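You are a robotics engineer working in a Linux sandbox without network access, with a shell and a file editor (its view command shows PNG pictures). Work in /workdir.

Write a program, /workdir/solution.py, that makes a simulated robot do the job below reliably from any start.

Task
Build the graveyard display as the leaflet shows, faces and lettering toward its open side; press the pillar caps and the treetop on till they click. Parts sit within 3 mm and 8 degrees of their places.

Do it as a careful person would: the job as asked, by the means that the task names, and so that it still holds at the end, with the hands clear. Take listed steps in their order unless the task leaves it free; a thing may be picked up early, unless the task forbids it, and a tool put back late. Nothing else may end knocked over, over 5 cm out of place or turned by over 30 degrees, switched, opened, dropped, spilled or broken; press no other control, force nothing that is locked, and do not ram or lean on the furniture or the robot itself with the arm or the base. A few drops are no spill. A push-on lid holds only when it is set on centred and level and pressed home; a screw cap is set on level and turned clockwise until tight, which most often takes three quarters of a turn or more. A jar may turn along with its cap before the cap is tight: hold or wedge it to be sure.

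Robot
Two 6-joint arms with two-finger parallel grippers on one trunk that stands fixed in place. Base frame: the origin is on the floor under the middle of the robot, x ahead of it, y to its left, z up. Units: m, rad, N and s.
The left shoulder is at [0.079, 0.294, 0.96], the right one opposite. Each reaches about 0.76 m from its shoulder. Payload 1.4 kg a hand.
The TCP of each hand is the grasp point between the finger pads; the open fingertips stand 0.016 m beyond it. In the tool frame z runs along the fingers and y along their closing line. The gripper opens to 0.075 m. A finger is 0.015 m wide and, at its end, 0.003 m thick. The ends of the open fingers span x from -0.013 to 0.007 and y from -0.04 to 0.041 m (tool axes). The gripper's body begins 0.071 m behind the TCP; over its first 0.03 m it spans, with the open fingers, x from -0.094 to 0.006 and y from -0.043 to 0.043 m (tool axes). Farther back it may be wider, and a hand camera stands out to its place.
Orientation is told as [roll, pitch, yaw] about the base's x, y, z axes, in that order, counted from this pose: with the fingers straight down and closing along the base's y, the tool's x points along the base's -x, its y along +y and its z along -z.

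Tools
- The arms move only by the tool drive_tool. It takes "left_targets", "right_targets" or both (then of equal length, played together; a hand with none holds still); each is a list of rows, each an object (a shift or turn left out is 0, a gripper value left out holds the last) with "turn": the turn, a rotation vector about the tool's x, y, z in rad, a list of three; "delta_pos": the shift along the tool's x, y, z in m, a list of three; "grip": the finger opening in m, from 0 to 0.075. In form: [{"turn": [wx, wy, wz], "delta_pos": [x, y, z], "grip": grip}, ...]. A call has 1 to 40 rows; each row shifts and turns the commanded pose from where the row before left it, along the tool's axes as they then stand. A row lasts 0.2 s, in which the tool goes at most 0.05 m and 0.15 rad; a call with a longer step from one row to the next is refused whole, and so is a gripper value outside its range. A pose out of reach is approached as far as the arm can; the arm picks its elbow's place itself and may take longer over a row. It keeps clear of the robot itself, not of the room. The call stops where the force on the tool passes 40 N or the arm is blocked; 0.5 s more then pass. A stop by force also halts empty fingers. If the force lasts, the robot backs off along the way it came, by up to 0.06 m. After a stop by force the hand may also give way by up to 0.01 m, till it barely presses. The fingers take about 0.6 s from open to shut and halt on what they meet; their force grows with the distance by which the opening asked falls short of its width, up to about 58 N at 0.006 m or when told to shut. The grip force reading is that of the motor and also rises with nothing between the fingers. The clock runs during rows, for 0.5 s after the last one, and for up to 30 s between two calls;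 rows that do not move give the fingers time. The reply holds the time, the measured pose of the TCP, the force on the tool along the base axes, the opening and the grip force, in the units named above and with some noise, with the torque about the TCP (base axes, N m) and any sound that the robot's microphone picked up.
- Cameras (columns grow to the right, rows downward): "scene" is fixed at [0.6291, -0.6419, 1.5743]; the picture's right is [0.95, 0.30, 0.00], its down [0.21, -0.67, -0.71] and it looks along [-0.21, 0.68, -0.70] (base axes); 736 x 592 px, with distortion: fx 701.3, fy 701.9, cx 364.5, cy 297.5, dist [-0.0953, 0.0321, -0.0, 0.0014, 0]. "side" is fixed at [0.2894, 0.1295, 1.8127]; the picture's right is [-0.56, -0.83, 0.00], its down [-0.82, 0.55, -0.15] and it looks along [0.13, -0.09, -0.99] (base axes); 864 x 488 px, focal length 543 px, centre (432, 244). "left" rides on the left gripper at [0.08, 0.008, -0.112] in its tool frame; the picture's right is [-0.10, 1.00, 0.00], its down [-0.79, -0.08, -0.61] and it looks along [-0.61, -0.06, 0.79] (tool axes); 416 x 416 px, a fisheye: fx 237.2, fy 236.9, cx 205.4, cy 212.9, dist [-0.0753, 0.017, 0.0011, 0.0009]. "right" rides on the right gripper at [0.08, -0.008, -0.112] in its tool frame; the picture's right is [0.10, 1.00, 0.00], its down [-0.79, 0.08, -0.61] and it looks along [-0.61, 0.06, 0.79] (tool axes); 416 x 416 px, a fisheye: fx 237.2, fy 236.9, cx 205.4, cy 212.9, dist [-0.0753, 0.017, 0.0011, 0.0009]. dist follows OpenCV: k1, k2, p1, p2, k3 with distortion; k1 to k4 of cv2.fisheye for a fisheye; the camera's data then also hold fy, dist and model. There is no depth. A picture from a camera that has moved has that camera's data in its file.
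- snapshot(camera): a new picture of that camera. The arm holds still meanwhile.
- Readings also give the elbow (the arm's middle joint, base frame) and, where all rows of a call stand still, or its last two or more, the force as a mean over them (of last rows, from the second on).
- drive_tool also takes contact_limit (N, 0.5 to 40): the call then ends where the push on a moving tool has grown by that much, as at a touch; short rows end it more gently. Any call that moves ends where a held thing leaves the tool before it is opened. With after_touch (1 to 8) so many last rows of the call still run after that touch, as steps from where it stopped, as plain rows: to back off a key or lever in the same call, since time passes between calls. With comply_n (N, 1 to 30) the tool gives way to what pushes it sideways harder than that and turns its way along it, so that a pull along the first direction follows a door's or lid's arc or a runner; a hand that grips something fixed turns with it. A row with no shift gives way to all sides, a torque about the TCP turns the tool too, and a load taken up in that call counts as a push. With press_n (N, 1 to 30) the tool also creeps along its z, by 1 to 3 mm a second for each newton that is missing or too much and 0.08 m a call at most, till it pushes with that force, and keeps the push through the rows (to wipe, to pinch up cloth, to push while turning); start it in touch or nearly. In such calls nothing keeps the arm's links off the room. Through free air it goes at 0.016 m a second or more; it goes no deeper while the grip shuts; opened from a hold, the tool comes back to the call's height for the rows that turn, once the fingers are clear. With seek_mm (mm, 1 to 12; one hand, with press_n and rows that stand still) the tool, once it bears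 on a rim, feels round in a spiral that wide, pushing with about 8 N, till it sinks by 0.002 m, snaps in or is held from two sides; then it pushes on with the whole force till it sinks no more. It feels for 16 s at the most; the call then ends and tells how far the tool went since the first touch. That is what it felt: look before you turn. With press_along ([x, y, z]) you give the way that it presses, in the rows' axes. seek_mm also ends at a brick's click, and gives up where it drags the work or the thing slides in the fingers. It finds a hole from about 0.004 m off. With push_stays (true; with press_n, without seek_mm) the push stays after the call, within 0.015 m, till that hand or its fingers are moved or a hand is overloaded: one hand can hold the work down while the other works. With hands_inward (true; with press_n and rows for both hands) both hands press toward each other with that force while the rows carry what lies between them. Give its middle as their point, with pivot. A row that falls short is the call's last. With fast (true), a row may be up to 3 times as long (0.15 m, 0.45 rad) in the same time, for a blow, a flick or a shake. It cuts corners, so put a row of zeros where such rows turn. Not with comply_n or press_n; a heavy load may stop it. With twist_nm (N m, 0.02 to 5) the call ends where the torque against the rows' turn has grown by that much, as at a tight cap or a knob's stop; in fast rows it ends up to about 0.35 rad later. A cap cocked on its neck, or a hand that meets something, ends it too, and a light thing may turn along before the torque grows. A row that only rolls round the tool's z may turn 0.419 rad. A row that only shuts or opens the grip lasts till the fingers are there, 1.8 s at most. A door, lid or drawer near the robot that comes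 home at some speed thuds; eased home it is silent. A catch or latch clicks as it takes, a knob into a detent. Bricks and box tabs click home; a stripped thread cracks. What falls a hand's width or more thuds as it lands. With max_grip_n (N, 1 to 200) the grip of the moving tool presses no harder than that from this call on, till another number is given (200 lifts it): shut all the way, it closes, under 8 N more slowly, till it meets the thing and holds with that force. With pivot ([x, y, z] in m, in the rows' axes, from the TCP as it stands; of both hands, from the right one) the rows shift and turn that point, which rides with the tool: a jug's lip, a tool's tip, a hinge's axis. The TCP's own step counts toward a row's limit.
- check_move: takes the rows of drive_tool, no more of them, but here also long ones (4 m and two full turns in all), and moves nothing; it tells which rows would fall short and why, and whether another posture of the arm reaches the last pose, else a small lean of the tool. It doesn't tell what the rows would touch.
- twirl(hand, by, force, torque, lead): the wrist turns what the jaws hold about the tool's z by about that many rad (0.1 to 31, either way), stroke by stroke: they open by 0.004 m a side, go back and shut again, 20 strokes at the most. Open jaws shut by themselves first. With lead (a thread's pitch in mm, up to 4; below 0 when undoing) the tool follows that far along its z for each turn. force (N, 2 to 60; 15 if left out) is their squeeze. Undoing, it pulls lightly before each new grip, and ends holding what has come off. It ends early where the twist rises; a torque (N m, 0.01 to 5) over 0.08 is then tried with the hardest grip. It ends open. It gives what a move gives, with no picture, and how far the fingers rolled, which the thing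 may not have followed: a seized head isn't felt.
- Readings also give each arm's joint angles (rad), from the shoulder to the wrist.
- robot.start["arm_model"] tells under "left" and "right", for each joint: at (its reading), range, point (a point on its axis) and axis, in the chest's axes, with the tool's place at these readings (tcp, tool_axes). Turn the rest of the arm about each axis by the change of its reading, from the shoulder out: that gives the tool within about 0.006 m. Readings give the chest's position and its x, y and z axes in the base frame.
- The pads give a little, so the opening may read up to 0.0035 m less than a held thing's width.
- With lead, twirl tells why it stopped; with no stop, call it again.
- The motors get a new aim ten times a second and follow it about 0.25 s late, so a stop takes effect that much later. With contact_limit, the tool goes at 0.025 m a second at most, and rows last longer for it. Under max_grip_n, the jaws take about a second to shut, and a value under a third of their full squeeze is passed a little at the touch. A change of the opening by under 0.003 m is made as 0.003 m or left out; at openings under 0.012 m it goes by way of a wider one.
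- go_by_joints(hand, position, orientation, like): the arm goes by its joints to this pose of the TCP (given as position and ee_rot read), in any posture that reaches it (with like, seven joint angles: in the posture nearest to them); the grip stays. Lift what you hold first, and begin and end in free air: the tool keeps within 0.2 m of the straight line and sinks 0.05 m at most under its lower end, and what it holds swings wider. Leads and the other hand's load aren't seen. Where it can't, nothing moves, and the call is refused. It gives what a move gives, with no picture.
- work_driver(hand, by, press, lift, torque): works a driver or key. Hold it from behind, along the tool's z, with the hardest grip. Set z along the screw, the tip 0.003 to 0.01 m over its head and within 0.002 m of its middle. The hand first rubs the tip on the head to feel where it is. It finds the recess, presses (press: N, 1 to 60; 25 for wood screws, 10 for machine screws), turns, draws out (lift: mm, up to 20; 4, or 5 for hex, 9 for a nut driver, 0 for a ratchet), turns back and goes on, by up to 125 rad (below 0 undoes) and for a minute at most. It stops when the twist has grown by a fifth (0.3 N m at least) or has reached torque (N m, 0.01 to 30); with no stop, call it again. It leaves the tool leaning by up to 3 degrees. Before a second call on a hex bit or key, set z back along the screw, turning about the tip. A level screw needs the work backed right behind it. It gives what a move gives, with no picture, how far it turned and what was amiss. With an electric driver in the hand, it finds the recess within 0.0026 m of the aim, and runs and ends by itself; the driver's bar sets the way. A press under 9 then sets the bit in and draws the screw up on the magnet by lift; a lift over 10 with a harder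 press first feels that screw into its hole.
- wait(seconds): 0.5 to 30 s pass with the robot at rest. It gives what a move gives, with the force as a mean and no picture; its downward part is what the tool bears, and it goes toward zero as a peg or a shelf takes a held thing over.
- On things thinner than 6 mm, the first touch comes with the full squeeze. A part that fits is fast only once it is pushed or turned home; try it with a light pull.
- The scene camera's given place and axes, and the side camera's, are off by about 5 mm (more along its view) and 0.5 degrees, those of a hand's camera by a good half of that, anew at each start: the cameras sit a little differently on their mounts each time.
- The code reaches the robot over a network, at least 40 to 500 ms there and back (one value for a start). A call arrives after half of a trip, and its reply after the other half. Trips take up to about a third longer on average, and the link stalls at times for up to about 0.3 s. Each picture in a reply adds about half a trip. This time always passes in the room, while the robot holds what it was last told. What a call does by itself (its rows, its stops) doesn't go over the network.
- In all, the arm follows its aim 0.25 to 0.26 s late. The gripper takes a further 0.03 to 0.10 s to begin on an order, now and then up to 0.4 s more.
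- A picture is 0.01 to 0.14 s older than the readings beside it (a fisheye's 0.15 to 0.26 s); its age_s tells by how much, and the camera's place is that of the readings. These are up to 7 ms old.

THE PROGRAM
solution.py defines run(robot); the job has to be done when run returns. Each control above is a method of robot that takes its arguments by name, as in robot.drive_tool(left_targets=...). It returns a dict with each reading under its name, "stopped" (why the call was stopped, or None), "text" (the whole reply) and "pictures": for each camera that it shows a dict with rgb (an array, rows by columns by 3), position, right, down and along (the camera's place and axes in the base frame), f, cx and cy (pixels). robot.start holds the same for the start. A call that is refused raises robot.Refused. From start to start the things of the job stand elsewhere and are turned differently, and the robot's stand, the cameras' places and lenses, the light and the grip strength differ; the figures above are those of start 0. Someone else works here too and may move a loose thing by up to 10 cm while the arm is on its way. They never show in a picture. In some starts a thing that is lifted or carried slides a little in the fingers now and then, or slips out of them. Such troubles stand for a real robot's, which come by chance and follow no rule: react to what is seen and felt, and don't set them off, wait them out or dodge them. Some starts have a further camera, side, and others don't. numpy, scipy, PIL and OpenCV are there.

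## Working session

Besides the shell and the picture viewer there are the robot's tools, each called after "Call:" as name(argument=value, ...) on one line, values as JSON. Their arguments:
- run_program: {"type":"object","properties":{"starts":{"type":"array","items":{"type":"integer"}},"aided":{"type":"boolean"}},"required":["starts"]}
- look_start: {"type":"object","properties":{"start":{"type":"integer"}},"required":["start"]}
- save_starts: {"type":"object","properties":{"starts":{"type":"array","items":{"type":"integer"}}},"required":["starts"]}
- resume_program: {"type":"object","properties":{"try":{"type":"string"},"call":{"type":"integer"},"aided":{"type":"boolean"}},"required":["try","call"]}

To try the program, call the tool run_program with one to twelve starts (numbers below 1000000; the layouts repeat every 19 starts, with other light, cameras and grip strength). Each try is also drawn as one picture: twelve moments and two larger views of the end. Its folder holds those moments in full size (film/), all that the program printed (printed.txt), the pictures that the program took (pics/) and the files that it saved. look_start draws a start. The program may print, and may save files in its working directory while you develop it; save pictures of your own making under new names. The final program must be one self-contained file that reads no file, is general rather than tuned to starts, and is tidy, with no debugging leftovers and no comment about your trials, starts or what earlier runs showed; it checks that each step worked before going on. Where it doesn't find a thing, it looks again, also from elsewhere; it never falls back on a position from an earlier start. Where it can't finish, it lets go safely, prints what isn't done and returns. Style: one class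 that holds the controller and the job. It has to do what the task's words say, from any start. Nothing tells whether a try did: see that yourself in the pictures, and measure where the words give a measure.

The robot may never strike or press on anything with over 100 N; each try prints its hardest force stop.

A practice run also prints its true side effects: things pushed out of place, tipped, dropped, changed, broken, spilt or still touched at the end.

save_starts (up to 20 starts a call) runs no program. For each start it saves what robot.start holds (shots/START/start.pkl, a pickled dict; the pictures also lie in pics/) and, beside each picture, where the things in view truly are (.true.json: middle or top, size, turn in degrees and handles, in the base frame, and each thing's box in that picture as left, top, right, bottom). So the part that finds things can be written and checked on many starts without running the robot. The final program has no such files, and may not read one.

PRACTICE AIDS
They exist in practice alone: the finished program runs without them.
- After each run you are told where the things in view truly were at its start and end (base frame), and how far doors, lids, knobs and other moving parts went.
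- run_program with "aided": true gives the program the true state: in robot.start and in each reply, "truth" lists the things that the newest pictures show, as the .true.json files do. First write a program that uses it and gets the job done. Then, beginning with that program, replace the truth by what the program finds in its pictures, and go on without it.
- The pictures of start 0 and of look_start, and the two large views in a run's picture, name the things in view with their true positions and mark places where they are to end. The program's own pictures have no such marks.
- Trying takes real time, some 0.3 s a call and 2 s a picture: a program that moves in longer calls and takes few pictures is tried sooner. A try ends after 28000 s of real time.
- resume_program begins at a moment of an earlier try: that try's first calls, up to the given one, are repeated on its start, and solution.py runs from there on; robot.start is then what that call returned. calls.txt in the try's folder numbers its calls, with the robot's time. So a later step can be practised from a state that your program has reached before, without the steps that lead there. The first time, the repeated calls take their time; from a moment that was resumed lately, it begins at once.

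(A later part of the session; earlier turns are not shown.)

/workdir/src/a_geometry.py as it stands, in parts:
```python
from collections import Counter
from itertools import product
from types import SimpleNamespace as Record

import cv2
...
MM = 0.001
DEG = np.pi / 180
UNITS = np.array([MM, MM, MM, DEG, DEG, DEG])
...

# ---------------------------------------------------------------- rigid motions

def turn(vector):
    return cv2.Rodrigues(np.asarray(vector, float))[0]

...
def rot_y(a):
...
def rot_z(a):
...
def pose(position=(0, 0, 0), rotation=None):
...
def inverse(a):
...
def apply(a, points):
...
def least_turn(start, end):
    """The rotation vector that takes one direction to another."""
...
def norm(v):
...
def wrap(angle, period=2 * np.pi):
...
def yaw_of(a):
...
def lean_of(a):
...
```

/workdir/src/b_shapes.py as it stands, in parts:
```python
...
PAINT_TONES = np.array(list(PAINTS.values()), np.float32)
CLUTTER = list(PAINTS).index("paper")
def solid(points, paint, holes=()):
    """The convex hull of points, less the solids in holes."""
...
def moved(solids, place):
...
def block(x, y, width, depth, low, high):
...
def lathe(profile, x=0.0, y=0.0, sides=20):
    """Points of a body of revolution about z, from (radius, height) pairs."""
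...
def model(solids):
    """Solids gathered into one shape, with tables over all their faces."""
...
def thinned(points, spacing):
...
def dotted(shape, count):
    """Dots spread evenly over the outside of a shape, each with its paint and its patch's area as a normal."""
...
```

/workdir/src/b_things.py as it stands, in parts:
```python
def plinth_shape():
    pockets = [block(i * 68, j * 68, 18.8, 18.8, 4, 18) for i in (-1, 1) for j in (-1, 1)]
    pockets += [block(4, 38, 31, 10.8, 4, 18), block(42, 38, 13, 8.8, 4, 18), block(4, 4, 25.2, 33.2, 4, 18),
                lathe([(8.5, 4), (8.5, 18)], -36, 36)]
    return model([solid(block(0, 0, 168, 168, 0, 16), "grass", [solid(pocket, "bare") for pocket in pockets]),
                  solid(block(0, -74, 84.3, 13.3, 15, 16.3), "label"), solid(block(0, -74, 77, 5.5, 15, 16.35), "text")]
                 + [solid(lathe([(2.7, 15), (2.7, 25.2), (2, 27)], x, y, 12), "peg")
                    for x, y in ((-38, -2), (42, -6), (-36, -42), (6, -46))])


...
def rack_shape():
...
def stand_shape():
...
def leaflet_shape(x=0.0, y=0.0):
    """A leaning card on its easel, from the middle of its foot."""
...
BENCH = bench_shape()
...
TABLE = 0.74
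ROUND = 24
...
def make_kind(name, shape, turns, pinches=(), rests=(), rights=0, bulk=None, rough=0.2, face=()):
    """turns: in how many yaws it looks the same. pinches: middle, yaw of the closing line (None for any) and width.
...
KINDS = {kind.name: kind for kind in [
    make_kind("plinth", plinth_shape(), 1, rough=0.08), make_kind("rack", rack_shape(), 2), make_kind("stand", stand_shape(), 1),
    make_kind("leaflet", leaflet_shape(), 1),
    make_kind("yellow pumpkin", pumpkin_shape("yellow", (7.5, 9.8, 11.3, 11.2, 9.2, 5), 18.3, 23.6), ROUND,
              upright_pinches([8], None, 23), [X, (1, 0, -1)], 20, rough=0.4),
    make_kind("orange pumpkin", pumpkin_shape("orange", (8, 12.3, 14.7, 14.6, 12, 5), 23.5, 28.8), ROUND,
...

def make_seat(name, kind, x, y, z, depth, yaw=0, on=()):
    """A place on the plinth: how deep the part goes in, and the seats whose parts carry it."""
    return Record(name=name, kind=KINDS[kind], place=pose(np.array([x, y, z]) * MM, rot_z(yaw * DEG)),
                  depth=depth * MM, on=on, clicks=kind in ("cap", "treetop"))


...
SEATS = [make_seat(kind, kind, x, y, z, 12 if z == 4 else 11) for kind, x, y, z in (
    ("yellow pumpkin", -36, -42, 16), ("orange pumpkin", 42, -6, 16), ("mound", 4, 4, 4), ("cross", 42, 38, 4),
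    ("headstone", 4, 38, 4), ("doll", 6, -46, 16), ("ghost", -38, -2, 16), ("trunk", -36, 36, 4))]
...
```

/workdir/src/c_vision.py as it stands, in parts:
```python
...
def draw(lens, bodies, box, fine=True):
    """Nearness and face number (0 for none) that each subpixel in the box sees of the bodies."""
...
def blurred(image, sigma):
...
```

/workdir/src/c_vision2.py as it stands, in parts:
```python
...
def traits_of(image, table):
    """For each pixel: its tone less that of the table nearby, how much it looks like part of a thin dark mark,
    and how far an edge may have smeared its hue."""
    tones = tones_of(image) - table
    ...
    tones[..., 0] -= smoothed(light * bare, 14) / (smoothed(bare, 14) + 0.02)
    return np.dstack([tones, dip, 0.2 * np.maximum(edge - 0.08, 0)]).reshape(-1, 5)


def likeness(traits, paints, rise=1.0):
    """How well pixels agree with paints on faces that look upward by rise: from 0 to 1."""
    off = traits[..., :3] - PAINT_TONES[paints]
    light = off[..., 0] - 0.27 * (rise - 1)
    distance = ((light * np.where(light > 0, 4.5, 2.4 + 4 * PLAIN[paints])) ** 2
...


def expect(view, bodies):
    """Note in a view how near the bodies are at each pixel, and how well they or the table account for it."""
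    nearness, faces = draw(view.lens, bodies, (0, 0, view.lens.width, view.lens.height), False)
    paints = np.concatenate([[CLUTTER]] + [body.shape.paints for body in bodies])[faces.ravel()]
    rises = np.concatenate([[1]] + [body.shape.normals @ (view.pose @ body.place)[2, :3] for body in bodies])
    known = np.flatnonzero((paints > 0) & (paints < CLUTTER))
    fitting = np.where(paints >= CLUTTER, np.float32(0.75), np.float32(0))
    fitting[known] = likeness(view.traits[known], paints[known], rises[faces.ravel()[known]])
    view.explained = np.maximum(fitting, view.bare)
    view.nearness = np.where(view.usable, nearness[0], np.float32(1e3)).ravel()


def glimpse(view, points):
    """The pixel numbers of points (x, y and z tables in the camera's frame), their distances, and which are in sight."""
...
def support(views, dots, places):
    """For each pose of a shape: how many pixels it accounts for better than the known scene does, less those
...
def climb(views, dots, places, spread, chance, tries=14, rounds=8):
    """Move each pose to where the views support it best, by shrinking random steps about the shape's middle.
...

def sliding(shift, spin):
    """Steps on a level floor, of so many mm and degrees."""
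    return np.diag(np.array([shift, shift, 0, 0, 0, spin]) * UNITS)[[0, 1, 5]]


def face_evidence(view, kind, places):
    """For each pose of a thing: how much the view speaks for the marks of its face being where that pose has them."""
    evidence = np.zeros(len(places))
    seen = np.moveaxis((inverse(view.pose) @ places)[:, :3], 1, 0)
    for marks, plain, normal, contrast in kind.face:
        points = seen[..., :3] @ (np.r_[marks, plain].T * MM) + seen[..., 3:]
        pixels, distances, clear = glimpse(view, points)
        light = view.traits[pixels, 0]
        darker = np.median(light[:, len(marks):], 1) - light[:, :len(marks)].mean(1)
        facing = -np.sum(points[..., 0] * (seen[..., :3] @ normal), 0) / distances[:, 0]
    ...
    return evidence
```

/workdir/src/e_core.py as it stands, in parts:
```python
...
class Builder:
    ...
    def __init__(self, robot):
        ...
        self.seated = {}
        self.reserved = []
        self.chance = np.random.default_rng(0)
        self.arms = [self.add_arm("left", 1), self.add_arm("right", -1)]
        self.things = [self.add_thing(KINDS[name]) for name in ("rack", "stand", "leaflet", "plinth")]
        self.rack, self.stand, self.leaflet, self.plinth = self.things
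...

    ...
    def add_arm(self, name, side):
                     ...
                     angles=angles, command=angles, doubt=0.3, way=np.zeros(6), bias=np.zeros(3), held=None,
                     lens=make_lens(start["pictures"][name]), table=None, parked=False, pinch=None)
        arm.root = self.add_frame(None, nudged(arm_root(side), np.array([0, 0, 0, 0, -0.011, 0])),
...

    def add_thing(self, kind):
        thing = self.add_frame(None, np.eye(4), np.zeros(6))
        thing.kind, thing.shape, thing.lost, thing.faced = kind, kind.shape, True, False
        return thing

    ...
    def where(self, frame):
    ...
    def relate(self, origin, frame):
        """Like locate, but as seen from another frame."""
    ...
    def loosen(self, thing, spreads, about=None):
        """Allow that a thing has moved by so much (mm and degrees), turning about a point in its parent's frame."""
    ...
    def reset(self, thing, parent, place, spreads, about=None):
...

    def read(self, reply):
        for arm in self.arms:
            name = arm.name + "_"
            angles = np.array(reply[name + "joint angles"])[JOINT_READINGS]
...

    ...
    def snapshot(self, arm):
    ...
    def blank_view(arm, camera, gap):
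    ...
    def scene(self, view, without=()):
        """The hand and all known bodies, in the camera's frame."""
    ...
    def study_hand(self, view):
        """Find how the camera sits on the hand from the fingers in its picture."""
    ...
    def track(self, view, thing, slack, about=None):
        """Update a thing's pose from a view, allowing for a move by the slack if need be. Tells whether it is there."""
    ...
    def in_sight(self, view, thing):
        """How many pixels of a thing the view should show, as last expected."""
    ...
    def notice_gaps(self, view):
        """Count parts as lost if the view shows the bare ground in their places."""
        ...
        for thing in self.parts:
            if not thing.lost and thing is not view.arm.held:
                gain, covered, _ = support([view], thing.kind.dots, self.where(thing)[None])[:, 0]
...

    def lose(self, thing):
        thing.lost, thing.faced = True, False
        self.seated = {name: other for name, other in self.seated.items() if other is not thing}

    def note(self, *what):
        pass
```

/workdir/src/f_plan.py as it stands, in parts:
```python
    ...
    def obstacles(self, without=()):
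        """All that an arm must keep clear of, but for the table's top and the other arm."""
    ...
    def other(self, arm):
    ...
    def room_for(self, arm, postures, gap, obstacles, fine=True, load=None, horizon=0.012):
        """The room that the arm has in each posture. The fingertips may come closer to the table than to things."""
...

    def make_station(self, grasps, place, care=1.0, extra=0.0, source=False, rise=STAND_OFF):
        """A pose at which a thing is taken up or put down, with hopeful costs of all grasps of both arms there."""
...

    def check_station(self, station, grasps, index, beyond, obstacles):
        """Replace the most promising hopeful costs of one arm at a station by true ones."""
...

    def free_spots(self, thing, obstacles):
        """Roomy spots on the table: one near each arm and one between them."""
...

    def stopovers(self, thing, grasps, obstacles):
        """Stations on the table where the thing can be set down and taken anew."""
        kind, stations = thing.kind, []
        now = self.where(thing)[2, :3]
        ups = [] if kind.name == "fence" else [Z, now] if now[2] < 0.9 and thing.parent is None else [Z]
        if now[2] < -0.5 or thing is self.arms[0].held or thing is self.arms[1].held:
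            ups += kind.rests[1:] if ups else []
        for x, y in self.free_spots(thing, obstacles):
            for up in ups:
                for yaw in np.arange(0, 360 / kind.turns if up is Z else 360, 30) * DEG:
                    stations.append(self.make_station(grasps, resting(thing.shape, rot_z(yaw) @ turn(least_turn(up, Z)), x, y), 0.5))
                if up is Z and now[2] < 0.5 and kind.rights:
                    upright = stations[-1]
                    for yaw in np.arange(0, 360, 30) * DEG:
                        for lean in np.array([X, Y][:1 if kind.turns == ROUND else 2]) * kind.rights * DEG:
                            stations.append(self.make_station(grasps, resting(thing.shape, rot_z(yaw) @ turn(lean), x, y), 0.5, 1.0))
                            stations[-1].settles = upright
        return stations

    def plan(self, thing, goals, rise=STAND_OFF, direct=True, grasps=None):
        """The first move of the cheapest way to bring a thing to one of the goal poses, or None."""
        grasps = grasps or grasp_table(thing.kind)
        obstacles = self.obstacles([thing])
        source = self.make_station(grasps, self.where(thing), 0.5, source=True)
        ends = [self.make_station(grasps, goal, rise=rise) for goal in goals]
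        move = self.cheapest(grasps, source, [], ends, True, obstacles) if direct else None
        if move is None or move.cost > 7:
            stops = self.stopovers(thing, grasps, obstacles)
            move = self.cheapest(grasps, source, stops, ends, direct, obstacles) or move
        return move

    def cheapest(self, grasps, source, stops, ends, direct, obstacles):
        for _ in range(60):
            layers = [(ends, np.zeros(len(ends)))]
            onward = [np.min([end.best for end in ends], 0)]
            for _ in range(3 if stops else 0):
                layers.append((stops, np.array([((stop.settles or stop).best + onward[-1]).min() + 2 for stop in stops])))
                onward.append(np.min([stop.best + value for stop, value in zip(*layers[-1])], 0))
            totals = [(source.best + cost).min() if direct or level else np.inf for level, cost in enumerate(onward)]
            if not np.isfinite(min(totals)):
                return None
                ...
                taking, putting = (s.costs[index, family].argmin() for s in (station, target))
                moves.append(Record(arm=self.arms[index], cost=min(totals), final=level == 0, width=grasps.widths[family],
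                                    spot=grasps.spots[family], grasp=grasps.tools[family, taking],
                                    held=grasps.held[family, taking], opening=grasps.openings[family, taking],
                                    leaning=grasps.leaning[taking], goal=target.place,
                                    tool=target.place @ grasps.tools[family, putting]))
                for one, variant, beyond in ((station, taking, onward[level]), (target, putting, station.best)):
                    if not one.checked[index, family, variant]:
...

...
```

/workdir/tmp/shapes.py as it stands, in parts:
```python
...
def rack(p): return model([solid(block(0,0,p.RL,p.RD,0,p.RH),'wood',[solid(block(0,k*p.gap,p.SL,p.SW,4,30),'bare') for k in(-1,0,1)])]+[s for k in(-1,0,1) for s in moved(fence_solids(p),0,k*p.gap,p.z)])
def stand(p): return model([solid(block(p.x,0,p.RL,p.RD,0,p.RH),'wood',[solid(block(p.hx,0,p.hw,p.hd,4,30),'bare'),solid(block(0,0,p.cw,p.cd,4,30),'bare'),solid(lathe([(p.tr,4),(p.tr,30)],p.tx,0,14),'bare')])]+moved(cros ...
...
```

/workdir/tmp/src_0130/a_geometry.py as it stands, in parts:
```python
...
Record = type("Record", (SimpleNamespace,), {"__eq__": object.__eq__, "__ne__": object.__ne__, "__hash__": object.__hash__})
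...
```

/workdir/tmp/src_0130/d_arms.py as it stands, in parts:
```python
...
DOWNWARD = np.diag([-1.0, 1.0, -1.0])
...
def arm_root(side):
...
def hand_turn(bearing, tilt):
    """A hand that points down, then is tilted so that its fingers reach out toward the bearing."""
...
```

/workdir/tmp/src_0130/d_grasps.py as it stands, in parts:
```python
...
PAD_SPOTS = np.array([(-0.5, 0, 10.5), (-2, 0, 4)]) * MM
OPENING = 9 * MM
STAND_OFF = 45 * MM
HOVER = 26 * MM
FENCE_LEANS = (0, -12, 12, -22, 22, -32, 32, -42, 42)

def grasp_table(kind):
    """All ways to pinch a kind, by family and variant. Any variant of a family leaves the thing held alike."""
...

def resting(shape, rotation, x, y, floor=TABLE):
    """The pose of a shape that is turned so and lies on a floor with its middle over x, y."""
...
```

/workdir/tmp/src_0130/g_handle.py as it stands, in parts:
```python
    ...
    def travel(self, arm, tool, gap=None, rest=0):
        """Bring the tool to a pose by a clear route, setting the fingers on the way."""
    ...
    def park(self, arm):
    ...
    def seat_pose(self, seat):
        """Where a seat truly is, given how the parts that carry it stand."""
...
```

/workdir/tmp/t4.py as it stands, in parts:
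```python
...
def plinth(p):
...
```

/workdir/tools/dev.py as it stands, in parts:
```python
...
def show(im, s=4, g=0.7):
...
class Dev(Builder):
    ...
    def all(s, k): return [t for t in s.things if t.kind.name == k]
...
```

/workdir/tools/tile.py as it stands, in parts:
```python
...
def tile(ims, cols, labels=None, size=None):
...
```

```bash
cd /workdir && rm -rf tmp/src_0200 && cp -r src tmp/src_0200 && python - <<'E'
import re
def sub(path, old, new, count=1):
    s=open(path).read(); assert s.count(old)>=1,(path,old); open(path,'w').write(s.replace(old,new,count))
p='src/b_things.py'
sub(p,'''    return model([solid(block(0, 0, 168, 168, 0, 16), "grass", [solid(pocket, "bare") for pocket in pockets]),
                  solid(block(0, -74, 84.3, 13.3, 15, 16.3), "label"), solid(block(0, -74, 77, 5.5, 15, 16.35), "text")]
                 + [solid(lathe([(2.7, 15), (2.7, 25.2), (2, 27)], x, y, 12), "peg")
                    for x, y in ((-38, -2), (42, -6), (-36, -42), (6, -46))])
''','''    return model([solid(block(0, 0, 168, 168, 0, 16), "grass", [solid(pocket, "bare") for pocket in pockets]),
                  solid(block(0, -74, 84.3, 13.3, 15, 16.3), "label"), solid(block(0, -74, 77, 5.5, 15, 16.35), "text")]
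                 + [solid(lathe([(2.7, 15), (2.7, 25.2), (2, 27)], x, y, 12), "peg") for x, y in PEGS])
''')
sub(p,'''def plinth_shape():''','''PEGS = np.array([(-38, -2), (-36, -42), (6, -46), (42, -6)])


def plinth_shape():''')
sub(p,'''    make_kind("plinth", plinth_shape(), 1, rough=0.08), make_kind("rack", rack_shape(), 2), make_kind("stand", stand_shape(), 1),
    make_kind("leaflet", leaflet_shape(), 1),
''','''    make_kind("plinth", plinth_shape(), 1, [((*(a + b) / 2, 23.5), np.arctan2(*(b - a)[::-1]) / DEG, norm(b - a) + 5.4)
                                            for a, b in zip(PEGS, PEGS[1:])], rough=0.08),
    make_kind("rack", rack_shape(), 2), make_kind("stand", stand_shape(), 1), make_kind("leaflet", leaflet_shape(), 1),
''')
sub(p,'''def make_seat(name, kind, x, y, z, depth, yaw=0, on=()):
    """A place on the plinth: how deep the part goes in, and the seats whose parts carry it."""
    return Record(name=name, kind=KINDS[kind], place=pose(np.array([x, y, z]) * MM, rot_z(yaw * DEG)),
                  depth=depth * MM, on=on, clicks=kind in ("cap", "treetop"))
''','''def make_seat(name, kind, x, y, z, depth, yaw=0, on=(), base="plinth"):
    """A place for a part on a base: how deep the part goes in, and the seats whose parts carry it."""
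    return Record(name=name, kind=KINDS[kind], place=pose(np.array([x, y, z]) * MM, rot_z(yaw * DEG)),
                  depth=depth * MM, on=on, base=base, clicks=kind in ("cap", "treetop"))
''')
open(p,'a').write('''SLOTS = [make_seat(f"slot {k + 2}", "fence", 0, k * 38.2, 4, 10.6, base="rack") for k in (-1, 0, 1)]
SLOTS += [make_seat(kind + " slot", kind, x, 0, 4, 9, base="stand") for kind, x in (("headstone", -51.9), ("cross", 7.5), ("trunk", 61.8))]

STAND_ON_BENCH = pose((0.3885, 0.003, 0))
LANDMARKS = dotted(model([solid(block(215, -85, 680, 330, -1, 0), "table"), BENCH.solids[2]] + KINDS["rack"].shape.solids
                         + moved(KINDS["stand"].shape.solids, STAND_ON_BENCH)), 2400)
LEAFLET_FOOT = dotted(model([solid([(i * 210, j + 35 * k, 99 * k) for i in (-1, 1) for j in (0, 1) for k in (0, 1)], "paper")]), 1500)
''')
sub('src/d_grasps.py','FENCE_LEANS = (0, -12, 12, -22, 22, -32, 32, -42, 42)','FENCE_LEANS = (0, -8, 8, -14, 14, -20, 20, -26, 26, -32, 32)')

p='src/c_vision2.py'
sub(p,'''    return np.dstack([tones, dip, 0.2 * np.maximum(edge - 0.08, 0)]).reshape(-1, 5)''','''    return np.dstack([tones, dip, 0.2 * np.maximum(edge - 0.08, 0)]).reshape(-1, 5).astype(np.float16)''')
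sub(p,'''    off = traits[..., :3] - PAINT_TONES[paints]
''','''    traits = traits.astype(np.float32)
    off = traits[..., :3] - PAINT_TONES[paints]
''')
sub(p,'''def expect(view, bodies):
    """Note in a view how near the bodies are at each pixel, and how well they or the table account for it."""
    nearness, faces = draw(view.lens, bodies, (0, 0, view.lens.width, view.lens.height), False)
    paints = np.concatenate([[CLUTTER]] + [body.shape.paints for body in bodies])[faces.ravel()]
    rises = np.concatenate([[1]] + [body.shape.normals @ (view.pose @ body.place)[2, :3] for body in bodies])
    known = np.flatnonzero((paints > 0) & (paints < CLUTTER))
    fitting = np.where(paints >= CLUTTER, np.float32(0.75), np.float32(0))
    fitting[known] = likeness(view.traits[known], paints[known], rises[faces.ravel()[known]])
    view.explained = np.maximum(fitting, view.bare)
    view.nearness = np.where(view.usable, nearness[0], np.float32(1e3)).ravel()
''','''def expect(view, bodies, afresh=True):
    """Note in a view how near the bodies are at each pixel, and how well they or the table account for it."""
    if afresh:
        view.explained = np.maximum(view.bare, np.float32(0.75))
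        view.nearness = np.where(view.usable, np.float32(0), np.float32(1e3)).ravel()
    nearness, faces = (layer.ravel() for layer in draw(view.lens, bodies, (0, 0, view.lens.width, view.lens.height), False))
    pixels = np.flatnonzero(nearness > view.nearness)
    paints = np.concatenate([body.shape.paints for body in bodies])[faces[pixels] - 1]
    rises = np.concatenate([body.shape.normals @ (view.pose @ body.place)[2, :3] for body in bodies])[faces[pixels] - 1]
    known = np.flatnonzero((paints > 0) & (paints < CLUTTER))
    fitting = np.where(paints >= CLUTTER, np.float32(0.75), np.float32(0))
    fitting[known] = likeness(view.traits[pixels[known]], paints[known], rises[known])
    view.explained[pixels] = np.maximum(fitting, view.bare[pixels])
    view.nearness[pixels] = nearness[pixels]
''')
sub(p,'''        light = view.traits[pixels, 0]
''','''        light = view.traits[pixels, 0].astype(float)
''')
sub(p,'''def sliding(shift, spin):
    """Steps on a level floor, of so many mm and degrees."""
    return np.diag(np.array([shift, shift, 0, 0, 0, spin]) * UNITS)[[0, 1, 5]]
''','''def sliding(shift, spin):
    """Steps on a level floor, of so many mm and degrees."""
    return tumbling(shift, spin)[[0, 1, 5]]


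def tumbling(shift, spin):
    """Steps in all directions, of so many mm and degrees."""
    return np.diag(np.repeat([shift, spin], 3) * UNITS)


def best_of(views, dots, places, count):
    """The poses that the views support best."""
    return places[np.argsort(-support(views, dots, places)[0])[:count]]
''')

p='src/e_core.py'
sub(p,'''        self.reserved = []
''','''        self.reserved = []
        self.mirages = []
        self.clicks = 0
''')
sub(p,'''        thing.kind, thing.shape, thing.lost, thing.faced = kind, kind.shape, True, False
''','''        thing.kind, thing.shape, thing.lost, thing.faced, thing.fast = kind, kind.shape, True, False, False
        thing.failures, thing.searches, thing.signs = 0, 0, np.zeros(len(FACE_SPINS))
''')
sub(p,'''    def read(self, reply):
''','''    def read(self, reply):
        self.clicks += "snap" in reply.get("text", "")
''')
sub(p,'''    def lose(self, thing):
        thing.lost, thing.faced = True, False
        self.seated''','''    def lose(self, thing):
        thing.lost, thing.faced, thing.fast, thing.searches, thing.signs = True, False, False, 0, np.zeros(len(FACE_SPINS))
        self.unseat(thing)

    def unseat(self, thing):
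        self.seated''')
sub('src/c_vision2.py','''def face_evidence(''','''FACE_SPINS = np.array([pose(rotation=rot_z(spin)) for spin in np.arange(0, 360, 5) * DEG])


def face_evidence(''')
E
cat > src/f_find.py <<'E'
    # ------------------------------------------------------------ finding things

    def survey(self):
        """Find the bench and everything on it, and learn the arms' flaws on the way."""
        for arm in self.arms:
            self.park(arm)
        views, need = [], None
        for arm in self.arms:
            views.append(self.overview(arm))
            self.find_leaflet(views)
            cells = self.ground(0.02)
            need = np.ones(len(cells))[:, None] * np.ones(len(SIDES)) if need is None else need
            views += islice(self.views_of(cells, need, [arm]), 7)
            self.find_leaflet(views)
            self.park(arm)
        self.discover(views)

    def overview(self, arm):
        """A view from high up in which the plinth and the bench are recognised."""
        for number, (bearing, tilt) in enumerate(((-40, 25), (-25, 35), (-55, 25), (-35, 10))):
            place = arm_root(arm.side)[:3, 3] + rot_z(arm.side * bearing * DEG) @ (0.32, 0, 0.02)
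            self.travel(arm, pose(place, hand_turn(arm.side * (bearing + 15) * DEG, tilt * DEG)), WIDE, 3)
            view = self.snapshot(arm)
            if number == 0:
                self.study_hand(view)
            if self.watch_plinth(view) and (not self.rack.lost or self.find_bench(view)):
                return self.observe(view, False)
        raise RuntimeError("the plinth and the bench are not in sight")

    def watch_plinth(self, view):
        """Track the plinth in a view, or look for it anew. Tells whether the view shows it."""
        if not self.plinth.lost:
            expect(view, self.scene(view, self.parts + [self.plinth]))
            if self.in_sight(view, self.plinth) < 1500:
                return False
            self.loosen(self.plinth, (0.1, 0.1, 0, 0, 0, 0.05))
            if self.track(view, self.plinth, (5, 5, 0, 0, 0, 3)):
                return True
        dots, self.plinth.lost = self.plinth.kind.dots, True
        expect(view, self.scene(view, self.parts))
        grid = np.array([pose((x, y, TABLE)) for x in np.arange(0.24, 0.84, 0.03) for y in np.arange(-0.45, 0.5, 0.03)])
        starts = best_of([view], dots, grid, 1) @ FACE_SPINS[:18:6]
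        place = best_of([view], dots, climb([view], dots, starts, sliding(25, 15), self.chance, 30), 1)
        place = best_of([view], dots, climb([view], dots, place @ FACE_SPINS[::18], tumbling(4, 2), self.chance, 40), 1)[0]
        gain, covered, _ = support([view], dots, place[None])[:, 0]
        if gain < 0.35 * covered or covered < 2500:
            return False
        self.reset(self.plinth, None, pose((*place[:2, 3], TABLE), rot_z(yaw_of(place))), (25, 25, 0, 0, 0, 4))
        self.plinth.lost = not self.track(view, self.plinth, (5, 5, 0, 0, 0, 3))
        return not self.plinth.lost

    def find_bench(self, view):
        """Find the table with its rack and stand, on which the plinth lies."""
        expect(view, self.scene(view))
        view.explained[:] = 0.5
        middle = self.where(self.plinth)[:3, 3]
        grid = np.array([pose(middle, rot_z(yaw * DEG)) @ pose((-x, -y, 0)) for yaw in range(-170, 0, 10)
                         for x in np.arange(0, 0.45, 0.03) for y in np.arange(-0.16, 0.06, 0.03)])
        places = climb([view], LANDMARKS, best_of([view], LANDMARKS, grid, 6), sliding(15, 4), self.chance, 24)
        self.reset(self.rack, None, best_of([view], LANDMARKS, places, 1)[0], (5, 5, 0, 0, 0, 1.5))
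        self.reset(self.stand, None, self.rack.place @ STAND_ON_BENCH, (6, 6, 0, 0, 0, 2))
        expect(view, self.scene(view, [self.rack]))
        gain, covered, _ = support([view], self.rack.kind.dots, self.rack.place[None])[:, 0]
        self.note("bench", self.rack.place[:3, 3] * 1e3, yaw_of(self.rack.place) / DEG, gain, covered)
        self.rack.lost = self.stand.lost = gain < 0.1 * covered + 100
        return not self.rack.lost

    def find_leaflet(self, views):
        self.recall(views, [self.leaflet])
        starts = self.where(self.rack) @ np.array([pose((x, 0.095, 0)) for x in (0.14, 0.22)])
        places = climb(views, LEAFLET_FOOT, starts, sliding(20, 2), self.chance, 20, 10)
        self.reset(self.leaflet, None, best_of(views, LEAFLET_FOOT, places, 1)[0], (3, 3, 0, 0, 0, 1))

    def recall(self, views, without=()):
        """Bring earlier views up to date with what is known now."""
        for view in views:
            view.pose = self.where(self.rack) @ view.from_rack
            expect(view, self.scene(view, without))

    def observe(self, view, with_plinth=True):
        """Learn from a view what it tells of the known things."""
        if with_plinth:
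            self.watch_plinth(view)
        for holder in (self.rack, self.stand):
            self.adopt([view], self.seat_guesses([slot for slot in SLOTS if getattr(self, slot.base) is holder]))
            expect(view, self.scene(view, self.parts + [holder]))
            if self.in_sight(view, holder) > 1000:
                self.track(view, holder, (0, 0, 0, 0, 0, 0))
        self.notice_gaps(view)
        view.from_rack = self.relate(self.rack, view.arm.camera)[0]
        return view

    def ground(self, spacing):
        """A grid of points just above the table, the plinth, the rack and the stand."""
        grid = np.stack(np.meshgrid(np.arange(-0.122, 0.56, spacing), np.arange(-0.245, 0.245, spacing), [0], indexing="ij"), -1)
        points = apply(self.where(self.rack), grid.reshape(-1, 3))
        for holder in (self.plinth, self.rack, self.stand):
            body, local = holder.shape.solids[0].corners, apply(inverse(self.where(holder)), points)
            points[np.all(np.abs(local[:, :2]) < body.max(0)[:2], 1) & (not holder.lost), 2] = TABLE + body[:, 2].max()
        return points + Z * GROUND_RISE

    def views_of(self, points, need, arms, near=0.22):
        """Yield views, each from where a camera sees most of the points from the sides that are still needed."""
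        while True:
            options = [self.vantage(arm, points, need, near) for arm in arms]
            best = max(options, key=lambda option: option.worth * (1 if option.arm.parked else 1.3))
            if best.worth <= 0:
                return
            arm = best.arm
            need *= (1 - 0.85 * best.sights) * (1 - 0.4 * best.sights.max(1, keepdims=True))
            self.park(self.other(arm))
            self.travel(arm, best.tool, None if arm.held else WIDE, 3)
            yield self.observe(self.snapshot(arm))

    def vantage(self, arm, points, need, near):
        """The best of many random poses for an arm's camera."""
        count, chance = 1500, self.chance
        aims = points[chance.choice(len(points), count, p=need.sum(1) / need.sum())]
        bearings = np.arctan2(*(aims - arm.root.place[:3, 3]).T[1::-1]) + chance.normal(0, 0.9, count)
        angles = np.c_[bearings, -chance.uniform(-0.3, 0.9, count), chance.normal(0, 0.25, count)]
        tools = np.tile(np.eye(4), (count, 1, 1))
        tools[:, :3, :3] = Rotation.from_euler("ZYX", angles).as_matrix() @ DOWNWARD
        rays = np.c_[chance.uniform(-0.5, 0.5, count), chance.uniform(-0.6, -0.1, count), np.ones(count)]
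        rays *= (near * chance.uniform(0.7, 1.4, count) / np.linalg.norm(rays, axis=1))[:, None]
        tools[:, :3, 3] = aims - np.einsum("nij,nj->ni", tools[:, :3, :3], apply(arm.camera.place, rays))
        postures, strain = self.strain(arm, tools)
        lowest = TABLE + (0.095 if any(thing.lost for thing in self.things) else 0.04) + 0.05 * bool(arm.held)
        kept = np.flatnonzero((strain < 1.2) & (tools[:, 2, 3] > lowest))[:150]
        if len(kept):
            kept = kept[self.room_for(arm, postures[kept], WIDE, self.obstacles([arm.held]), False, horizon=0.03) > 0.022]
        if not len(kept):
            return Record(arm=arm, worth=0)
        blank, heights = self.blank_view(arm, np.eye(4), WIDE), self.heights([arm.held])
        blank.nearness = np.where(blank.usable, draw(arm.lens, [blank.hand], (0, 0, arm.lens.width, arm.lens.height), False)[0][0], 1e3).ravel()
        best = Record(arm=arm, worth=0)
        for tool in tools[kept]:
            camera = tool @ arm.camera.place
            _, distances, clear = glimpse(blank, apply(inverse(camera), points).T)
            ways = (camera[:3, 3] - points) / distances[:, None]
            marks = points[:, None] + ways[:, None] * np.minimum(SIGHT_STEPS, distances[:, None])[..., None]
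            clear &= np.all(heights[height_cells(marks)] < marks[..., 2], 1)
            sights = np.maximum(ways @ SIDES.T, 0) ** 3 * (clear * np.minimum(near / distances, 1) ** 2)[:, None]
            if np.sum(sights * need) > best.worth:
                best = Record(arm=arm, worth=np.sum(sights * need), tool=tool, sights=sights)
        return best

    def heights(self, without):
        """A map of how high the known things stand."""
        heights = np.zeros((HEIGHT_CELLS, HEIGHT_CELLS))
        for thing in self.things:
            if not thing.lost and thing not in without:
                points = apply(self.where(thing), thing.kind.points)
                np.maximum.at(heights, height_cells(points), points[:, 2])
        return heights

    def odd_sites(self, views):
        """Points of the ground at which all views show something that is not known."""
        points, totals = self.ground(0.003), 0
        for view in views:
            pixels, distances, clear = glimpse(view, apply(inverse(view.pose), points).T)
            weights = clear / np.maximum(distances, 0.2) ** 3
            totals = totals + np.array([weights * (1 - view.explained[pixels]), weights])
        odd = (totals[0] > 0.8 * (totals[1] + 3)).reshape(len(np.arange(-0.122, 0.56, 0.003)), -1)
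        odd = blurred(odd.astype(np.float32), 2.0)
        return thinned(points[((odd == maximum_filter(odd, 5)) & (odd > 0.45)).ravel()], 0.008) - Z * GROUND_RISE

    def missing(self, kind):
        return [thing for thing in self.parts if thing.kind is kind and thing.lost]

    def seat_guesses(self, seats):
        """Guesses that lost parts stand in those of the seats that are free."""
        guesses = []
        for seat in seats:
            base, kind = getattr(self, seat.base), seat.kind
            if self.missing(kind) and not base.lost and not self.occupant(seat) and all(name in self.seated for name in seat.on):
                spins = FACE_SPINS[::3] if kind.name in ("doll", "treetop") else FACE_SPINS[:1]
                guesses += [Record(kind=kind, place=self.seat_pose(seat) @ spin, weight=1.15, base=base,
                                   spreads=(0.4, 0.4, 1, 1.5, 1.5, 8 if len(spins) > 1 else 1)) for spin in spins]
        return guesses

    def occupant(self, seat):
        """The part that stands in or just over a seat, if any."""
        middle = apply(self.where(getattr(self, seat.base)), seat.place[:3, 3])
        for thing in self.parts:
            place = self.where(thing)
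            if (thing.kind is seat.kind and not thing.lost and not hasattr(thing.parent, "angles")
                    and norm((place[:3, 3] - middle) * [1, 1, 0.4]) < 0.008 and lean_of(place) < 30 * DEG):
                return thing
        return None

    def site_guesses(self, views, kind, sites, any_way):
        """Guesses that a part of this kind rests at one of the sites, or lies there in any way at all."""
        guesses, wanted = [], 4 + 3 * len(self.missing(kind))
        for up in kind.rests + [None] * any_way:
            upright = up is kind.rests[0]
            if up is None:
                turns = Rotation.random(150, random_state=self.chance).as_matrix()
            else:
                turns = [rot_z(yaw * DEG) @ turn(least_turn(up, Z)) for yaw in np.arange(0, 360 / (kind.turns if upright else 1), 22.5)]
            places = np.array([pose(site) for site in sites])[:, None] @ np.array([resting(kind.shape, r, 0, 0, 0) for r in turns])
            gains, covered, _ = support(views, kind.dots, places.reshape(-1, 4, 4)).reshape(3, len(sites), -1)
            scores = np.maximum(gains, 0) ** 2 / (covered + 1)
            chosen = [k for k in np.argsort(-scores.max(1))[:wanted] if scores[k].max() > 0]
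            if chosen:
                size = max(4, 0.2 * kind.shape.radius / MM)
                starts = places[chosen, scores[chosen].argmax(1)]
                ends = (climb(views, kind.dots, starts, tumbling(size, 14), self.chance, 40, 14) if up is None
                        else climb(views, kind.dots, starts, sliding(size, 12), self.chance))
                spreads = (3, 3, 3, 10, 10, 10) if up is None else (2, 2, 0.1, 0.1, 0.1, 6) if upright else (2, 2, 1, 6, 6, 6)
                guesses += [Record(kind=kind, place=place, weight=0.7 if up is None else 1 if upright else 0.9, base=None,
                                   spreads=spreads) for place in ends]
        return guesses

    def discover(self, views, any_way=False):
        """Give the lost parts the poses that account best for what the known scene leaves unexplained."""
        self.recall(views)
        self.adopt(views, self.seat_guesses(SLOTS))
        sites, guesses = self.odd_sites(views), self.seat_guesses(SEATS)
        for kind in KINDS.values():
            if self.missing(kind) and len(sites):
                guesses += self.site_guesses(views, kind, sites, any_way)
        self.adopt(views, guesses)

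    def adopt(self, views, guesses):
        """Accept the guesses that hold up, the best first."""
        accepted = 0
        for guess in guesses:
            guess.rated, guess.score = -1, np.inf
        while guesses:
            guess = guesses.pop(int(np.argmax([guess.score for guess in guesses])))
            kind, middle = guess.kind, apply(guess.place, guess.kind.shape.middle)
            if not self.missing(kind) or sum(other is kind and norm(middle - point) < 0.008 for other, point in self.mirages) > 1:
                continue
            if guess.rated < accepted:
                tables = [support([view], kind.dots, JITTERS @ guess.place) for view in views]
                guess.totals = sum(table[:, table[0].argmax()] for table in tables)
                guess.rated, guess.score = accepted, guess.weight * guess.totals[0]
                gain, covered, alike = guess.totals
                guesses += [guess] * bool(gain > max(120, 0.2 * covered) and alike > 0.45 * covered)
                continue
            thing = min(self.missing(kind), key=lambda thing: norm(self.where(thing)[:3, 3] - middle))
            self.reset(thing, guess.base, inverse(self.where(guess.base)) @ guess.place, guess.spreads)
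            thing.faced = not kind.face
            self.note("found", thing, guess.totals)
            accepted += 1
            for view in views:
                expect(view, [Record(shape=kind.shape, place=inverse(view.pose) @ guess.place)], False)
                self.read_face(view, thing)

    def search(self, thing):
        """Look for a lost thing: first near where it was, then all over the bench."""
        thing.searches += 1
        cells = self.ground(0.02)
        distances = np.linalg.norm(cells[:, :2] - self.where(thing)[:2, 3], axis=1)
        need = np.exp(-0.5 * (distances / (0.06 * thing.searches ** 1.5)) ** 2)[:, None] * np.ones(len(SIDES)) + 1e-4
        views = []
        for view in islice(self.views_of(cells, need, self.arms), 1 + 2 * thing.searches):
            views.append(view)
            if not thing.lost:
                break
        if not self.plinth.lost:
            self.discover(views, thing.searches > 1)

    def read_face(self, view, thing):
        """Gather what a view tells of where a thing's face is, and turn its model so once that is plain."""
        if thing.faced:
            return
        thing.signs += face_evidence(view, thing.kind, self.where(thing) @ FACE_SPINS)
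        options = np.arange(0, len(FACE_SPINS), 1 if thing.kind.name == "ghost" else len(FACE_SPINS) // 2)
        best = options[thing.signs[options].argmax()]
        rivals = thing.signs[options[np.abs(wrap(options - best, len(FACE_SPINS))) > 9]]
        self.note("signs", thing.kind.name, best * 5, thing.signs[best], rivals.max())
        thing.spin = FACE_SPINS[best]
        thing.plain = thing.signs[best] > rivals.max() + 0.35 and (len(options) == 2 or thing.signs[best] > 0.3)

    def inspect(self, thing):
        """Look at a thing from several sides until it is plain where its face is."""
        middle = apply(self.where(thing), thing.shape.middle)
        for view in islice(self.views_of((middle + Z * 0.02)[None], np.ones((1, len(SIDES))), self.arms, 0.17), 4):
            if thing.lost or not self.track(view, thing, (6, 6, 0.3, 0.5, 0.5, 10)):
                self.lose(thing)
                return
            expect(view, self.scene(view))
            self.read_face(view, thing)
            if thing.plain:
                thing.place, thing.faced = thing.place @ thing.spin, True
                self.loosen(thing, (0.3, 0.3, 0, 0, 0, 6))
                self.track(view, thing, (2, 2, 0.3, 0.5, 0.5, 10))
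                self.note("faced", thing.kind.name, yaw_of(self.where(thing)) / DEG)
                return

E
python - <<'E'
def sub(path, old, new, count=1):
    s=open(path).read(); assert s.count(old)>=1,(path,old); open(path,'w').write(s.replace(old,new,count))
sub('/workdir/src/a_geometry.py','from itertools import product','from itertools import islice, product')
sub('/workdir/src/c_vision2.py','''FACE_SPINS =''','''GROUND_RISE = 5 * MM
HEIGHT_CELLS = 200
SIGHT_STEPS = np.array([20, 30, 42, 56, 75, 100, 130, 170, 220]) * MM
SIDES = np.array([rot_z(yaw * DEG) @ rot_y(-40 * DEG) @ X for yaw in range(0, 360, 45)])
JITTERS = np.array([pose((x, y, 0)) for x, y in product((-1.8 * MM, 0, 1.8 * MM), repeat=2)])


def height_cells(points):
    cells = np.clip(((points[..., :2] + (0, 0.7)) / 0.007).astype(int), 0, HEIGHT_CELLS - 1)
    return cells[..., 0], cells[..., 1]


FACE_SPINS =''')
sub('/workdir/src/d_grasps.py','OPENING = 9 * MM\n','OPENING = 9 * MM\nWIDE = 75 * MM\n')
E
git -C /workdir status >/dev/null 2>&1 || (cd /workdir && git init -q . 2>/dev/null && printf 'runs\nshots\ntmp\nstart0\nsolution.py\n*.pyc\n' > .gitignore && git add -A && git -c user.name=me -c user.email=me@x commit -qm wip && echo git ok); ls /workdir
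```

```text
pics
runs
shots
solution.py
src
start0
tmp
tools
```

```bash
cd /workdir && mv src/f_plan.py src/g_plan.py && mv src/g_handle.py src/h_handle.py && python - <<'E'
def sub(path, old, new, count=1):
    s=open(path).read(); assert s.count(old)>=1,(path,old); open(path,'w').write(s.replace(old,new,count))
def between(path,a,b,new):
    s=open(path).read(); i=s.index(a); j=s.index(b,i) if b else len(s); open(path,'w').write(s[:i]+new+s[j:])
between('src/f_find.py','    def read_face(',None,'''    def read_face(self, view, thing):
        """Gather what a view tells of where a thing's face is."""
        if not thing.faced:
            thing.signs += face_evidence(view, thing.kind, self.where(thing) @ FACE_SPINS)

    def inspect(self, thing):
        """Look at a thing from several sides, turning its model's face to where it most likely is, until that is plain."""
        middle = apply(self.where(thing), thing.shape.middle)
        options = np.arange(0, len(FACE_SPINS), 1 if thing.kind.name == "ghost" else len(FACE_SPINS) // 2)
        for view in islice(self.views_of((middle + Z * 0.02)[None], np.ones((1, len(SIDES))), self.arms, 0.17), 4):
            self.find_again(view, thing, (6, 6, 0.3, 0.5, 0.5, 10))
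            expect(view, self.scene(view))
            self.read_face(view, thing)
            best = options[blurred(np.tile(thing.signs, 3)[None], 1.0)[0, len(FACE_SPINS) + options].argmax()]
            thing.place, thing.signs = thing.place @ FACE_SPINS[best], np.roll(thing.signs, -best)
            rivals = thing.signs[options[np.abs(wrap(options, len(FACE_SPINS))) > 9]]
            self.note("signs", thing.kind.name, best * 5, thing.signs[0], rivals.max())
            if thing.signs[0] > rivals.max() + 0.35 and (len(options) == 2 or thing.signs[0] > 0.3):
                self.loosen(thing, (0.3, 0.3, 0, 0, 0, 6))
                thing.faced = self.track(view, thing, (2, 2, 0.3, 0.5, 0.5, 10))
                self.note("faced", thing.kind.name, yaw_of(self.where(thing)) / DEG)
                return

    def find_again(self, view, thing, slack):
        """Track a thing that the view must show."""
        if thing.lost or not self.track(view, thing, slack):
            self.mirages.append((thing.kind, apply(self.where(thing), thing.shape.middle)))
            self.lose(thing)
            raise RuntimeError(f"the {thing.kind.name} is not where it was")

''')
p='src/g_plan.py'
between(p,'    def make_station(','    def check_station(','''    def make_station(self, grasps, place, care=1.0, extra=0.0, source=False, seat=None):
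        """A pose at which a thing is taken up or put down, with hopeful costs of all grasps of both arms there."""
        tools = place @ grasps.tools
        slant = np.abs((place @ grasps.held)[..., 2, 1])
        hopeful = (slant < (0.5 if source else 0.3)) & (tools[..., 2, 2] < -0.15) & (source | ~grasps.leaning)
        tools = tools[hopeful]
        lowest = np.min([tools[:, 2] @ point - radius for point, radius in (
            ((0.0885, 0, -0.123, 1), 0.02), ((-0.097, 0, -0.065, 1), 0.008), ((0, 0, 0.015, 1), 0))], 0)
        shared = ((grasps.costs + extra + 12 * slant)[hopeful] + care * 2.5 * (1 + tools[:, 2, 2])
                  + np.where(lowest < TABLE, np.inf, 0))
        if seat and seat.kind.name == "cap" and not source:
            overhang = np.linalg.norm(tools[:, :2] @ (-0.044, 0, -0.24, 1) - place[:2, 3], axis=1)
            shared += np.where(overhang < 0.08, (overhang / 0.06) ** 4, np.inf)
        costs = np.full((2,) + hopeful.shape, np.inf, np.float32)
        for row, arm in zip(costs, self.arms):
            row[hopeful] = shared + care * self.strain(arm, tools)[1]
        return Record(place=place, costs=costs, checked=np.isinf(costs), best=costs.min(2), settles=None, seat=seat,
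                      rise=max(STAND_OFF, seat.depth + HOVER) if seat else STAND_OFF)

    def source_station(self, thing, grasps):
        """The station at which a thing is now. After failures chance has a say in the grasp."""
        seat = next((seat for seat in SEATS if seat.kind is thing.kind and self.occupant(seat) is thing), None)
        whims = self.chance.exponential(0.6 * thing.failures, (len(grasps.costs), 1))
        station = self.make_station(grasps, self.where(thing), 0.5, whims, True, seat)
        for index, arm in enumerate(self.arms):
            if arm.held is thing:
                station.costs[:], station.checked[:] = np.inf, True
                station.costs[(index, *arm.grasp)] = 0
                station.best = station.costs.min(2)
        return station

''')
between(p,'    def stopovers(','    def cheapest(','''    def stopovers(self, thing, grasps, obstacles):
        """Stations where the thing can be set down and taken anew: on the table or, for a fence, in the rack."""
        kind, stations = thing.kind, []
        if kind.name == "fence":
            return [self.make_station(grasps, self.seat_pose(slot), seat=slot) for slot in SLOTS
                    if slot.kind is kind and not self.occupant(slot)]
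        now, held = self.where(thing)[2, :3], thing.parent in self.arms
        ups = [Z] + (kind.rests[1:] if held or now[2] < -0.5 else [now] if now[2] < 0.9 else [])
        for x, y in self.free_spots(thing, obstacles):
            for up in ups:
                for yaw in np.arange(0, 360 / kind.turns if up is Z else 360, 30) * DEG:
                    place = resting(thing.shape, rot_z(yaw) @ turn(least_turn(up, Z)), x, y)
                    stations.append(self.make_station(grasps, place, 0.5, 0.0 if up is Z else 0.5))
                if up is Z and now[2] < 0.5 and kind.rights:
                    upright = stations[-1]
                    for yaw in np.arange(0, 360, 30) * DEG:
                        for lean in np.array([X, Y][:1 if kind.turns == ROUND else 2]) * kind.rights * DEG:
                            stations.append(self.make_station(grasps, resting(thing.shape, rot_z(yaw) @ turn(lean), x, y), 0.5, 1.0))
                            stations[-1].settles = upright
        return stations

    def plan(self, things, goals=None, seat=None):
        """The first move of the cheapest way to bring one of the things to a goal pose or else to any free spot."""
        moves = []
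        for indirect in (False, True):
            for thing in things:
                grasps, obstacles = grasp_table(thing.kind), self.obstacles([thing])
                stops = self.stopovers(thing, grasps, obstacles) if indirect or goals is None else []
                ends = stops if goals is None else [self.make_station(grasps, goal, seat=seat) for goal in goals]
                move = ends and self.cheapest(grasps, self.source_station(thing, grasps), stops * indirect, ends, obstacles)
                if move:
                    move.thing = thing
                    moves.append(move)
            if goals is None or min((move.cost for move in moves), default=np.inf) < 7:
                break
        if not moves:
            raise RuntimeError(f"no way to move the {things[0].kind.name}")
        return min(moves, key=lambda move: move.cost)

''')
sub(p,'def cheapest(self, grasps, source, stops, ends, direct, obstacles):','def cheapest(self, grasps, source, stops, ends, obstacles):')
sub(p,'totals = [(source.best + cost).min() if direct or level else np.inf for level, cost in enumerate(onward)]','totals = [(source.best + cost).min() for cost in onward]')
sub(p,'''                moves.append(Record(arm=self.arms[index], cost=min(totals), final=level == 0, width=grasps.widths[family],
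                                    spot=grasps.spots[family], grasp=grasps.tools[family, taking],
                                    held=grasps.held[family, taking], opening=grasps.openings[family, taking],
                                    leaning=grasps.leaning[taking], goal=target.place,
                                    tool=target.place @ grasps.tools[family, putting]))
''','''                move = make_move(self.arms[index], grasps, family, taking)
                move.cost, move.lift, move.seat, move.goal = min(totals), station.rise, target.seat, target.place
                move.tool = target.place @ grasps.tools[family, putting]
                moves.append(move)
''')
sub('src/d_grasps.py','def resting(','''def make_move(arm, grasps, family, variant):
    return Record(arm=arm, choice=(family, variant), width=grasps.widths[family], spot=grasps.spots[family],
                  grasp=grasps.tools[family, variant], held=grasps.held[family, variant],
                  opening=grasps.openings[family, variant], leaning=grasps.leaning[variant])


def resting(''')
sub('src/d_grasps.py','FENCE_LEANS =','''FINGERTIPS = np.array([0.75, 0, 15.5]) * MM
FORK = np.array([0, -1.5, 20.5]) * MM
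FORK_PRESSES = np.array([pose(FORK, hand_turn(yaw * DEG, 15 * DEG)) @ pose(-FINGERTIPS) for yaw in (0, 180, 50, 230, 117, 297)])
FENCE_HOLDS = np.array([pose((x, 0, 0.035), hand_turn(yaw * DEG, tilt * DEG)) @ pose(-PAD_SPOTS[0])
                        for x, yaw, tilt in product((-0.03, 0, 0.03), (0, 180), (0, 20, 40))])
FENCE_LEANS =''')
sub('src/e_core.py','parked=False, pinch=None)','parked=False, pinch=None, grasp=None)')
sub('src/e_core.py','''            if not thing.lost and thing is not view.arm.held:''','''            if not thing.lost and not thing.fast and thing.parent not in self.arms:''')
sub('src/f_find.py','not hasattr(thing.parent, "angles")','thing.parent not in self.arms')
sub('src/a_geometry.py','from types import SimpleNamespace as Record\n','')
sub('src/a_geometry.py','''

# ---------------------------------------------------------------- rigid motions
''','''

# ---------------------------------------------------------------- rigid motions
''')
E
grep -n "Record" src/a_geometry.py; python - <<'E'
from types import SimpleNamespace as R
import numpy as np
a=R(x=np.zeros(3),s=slice(0,1)); b=R(x=np.ones(3),s=slice(1,2)); c=R(s=slice(2,3),y=1)
print(c in [a,b])
a=R(s=slice(0,1),x=np.zeros(3)); b=R(s=slice(1,2),x=np.ones(3))
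print(b in [a,b], None in [a,b])
E
```

```text
False
True False
```

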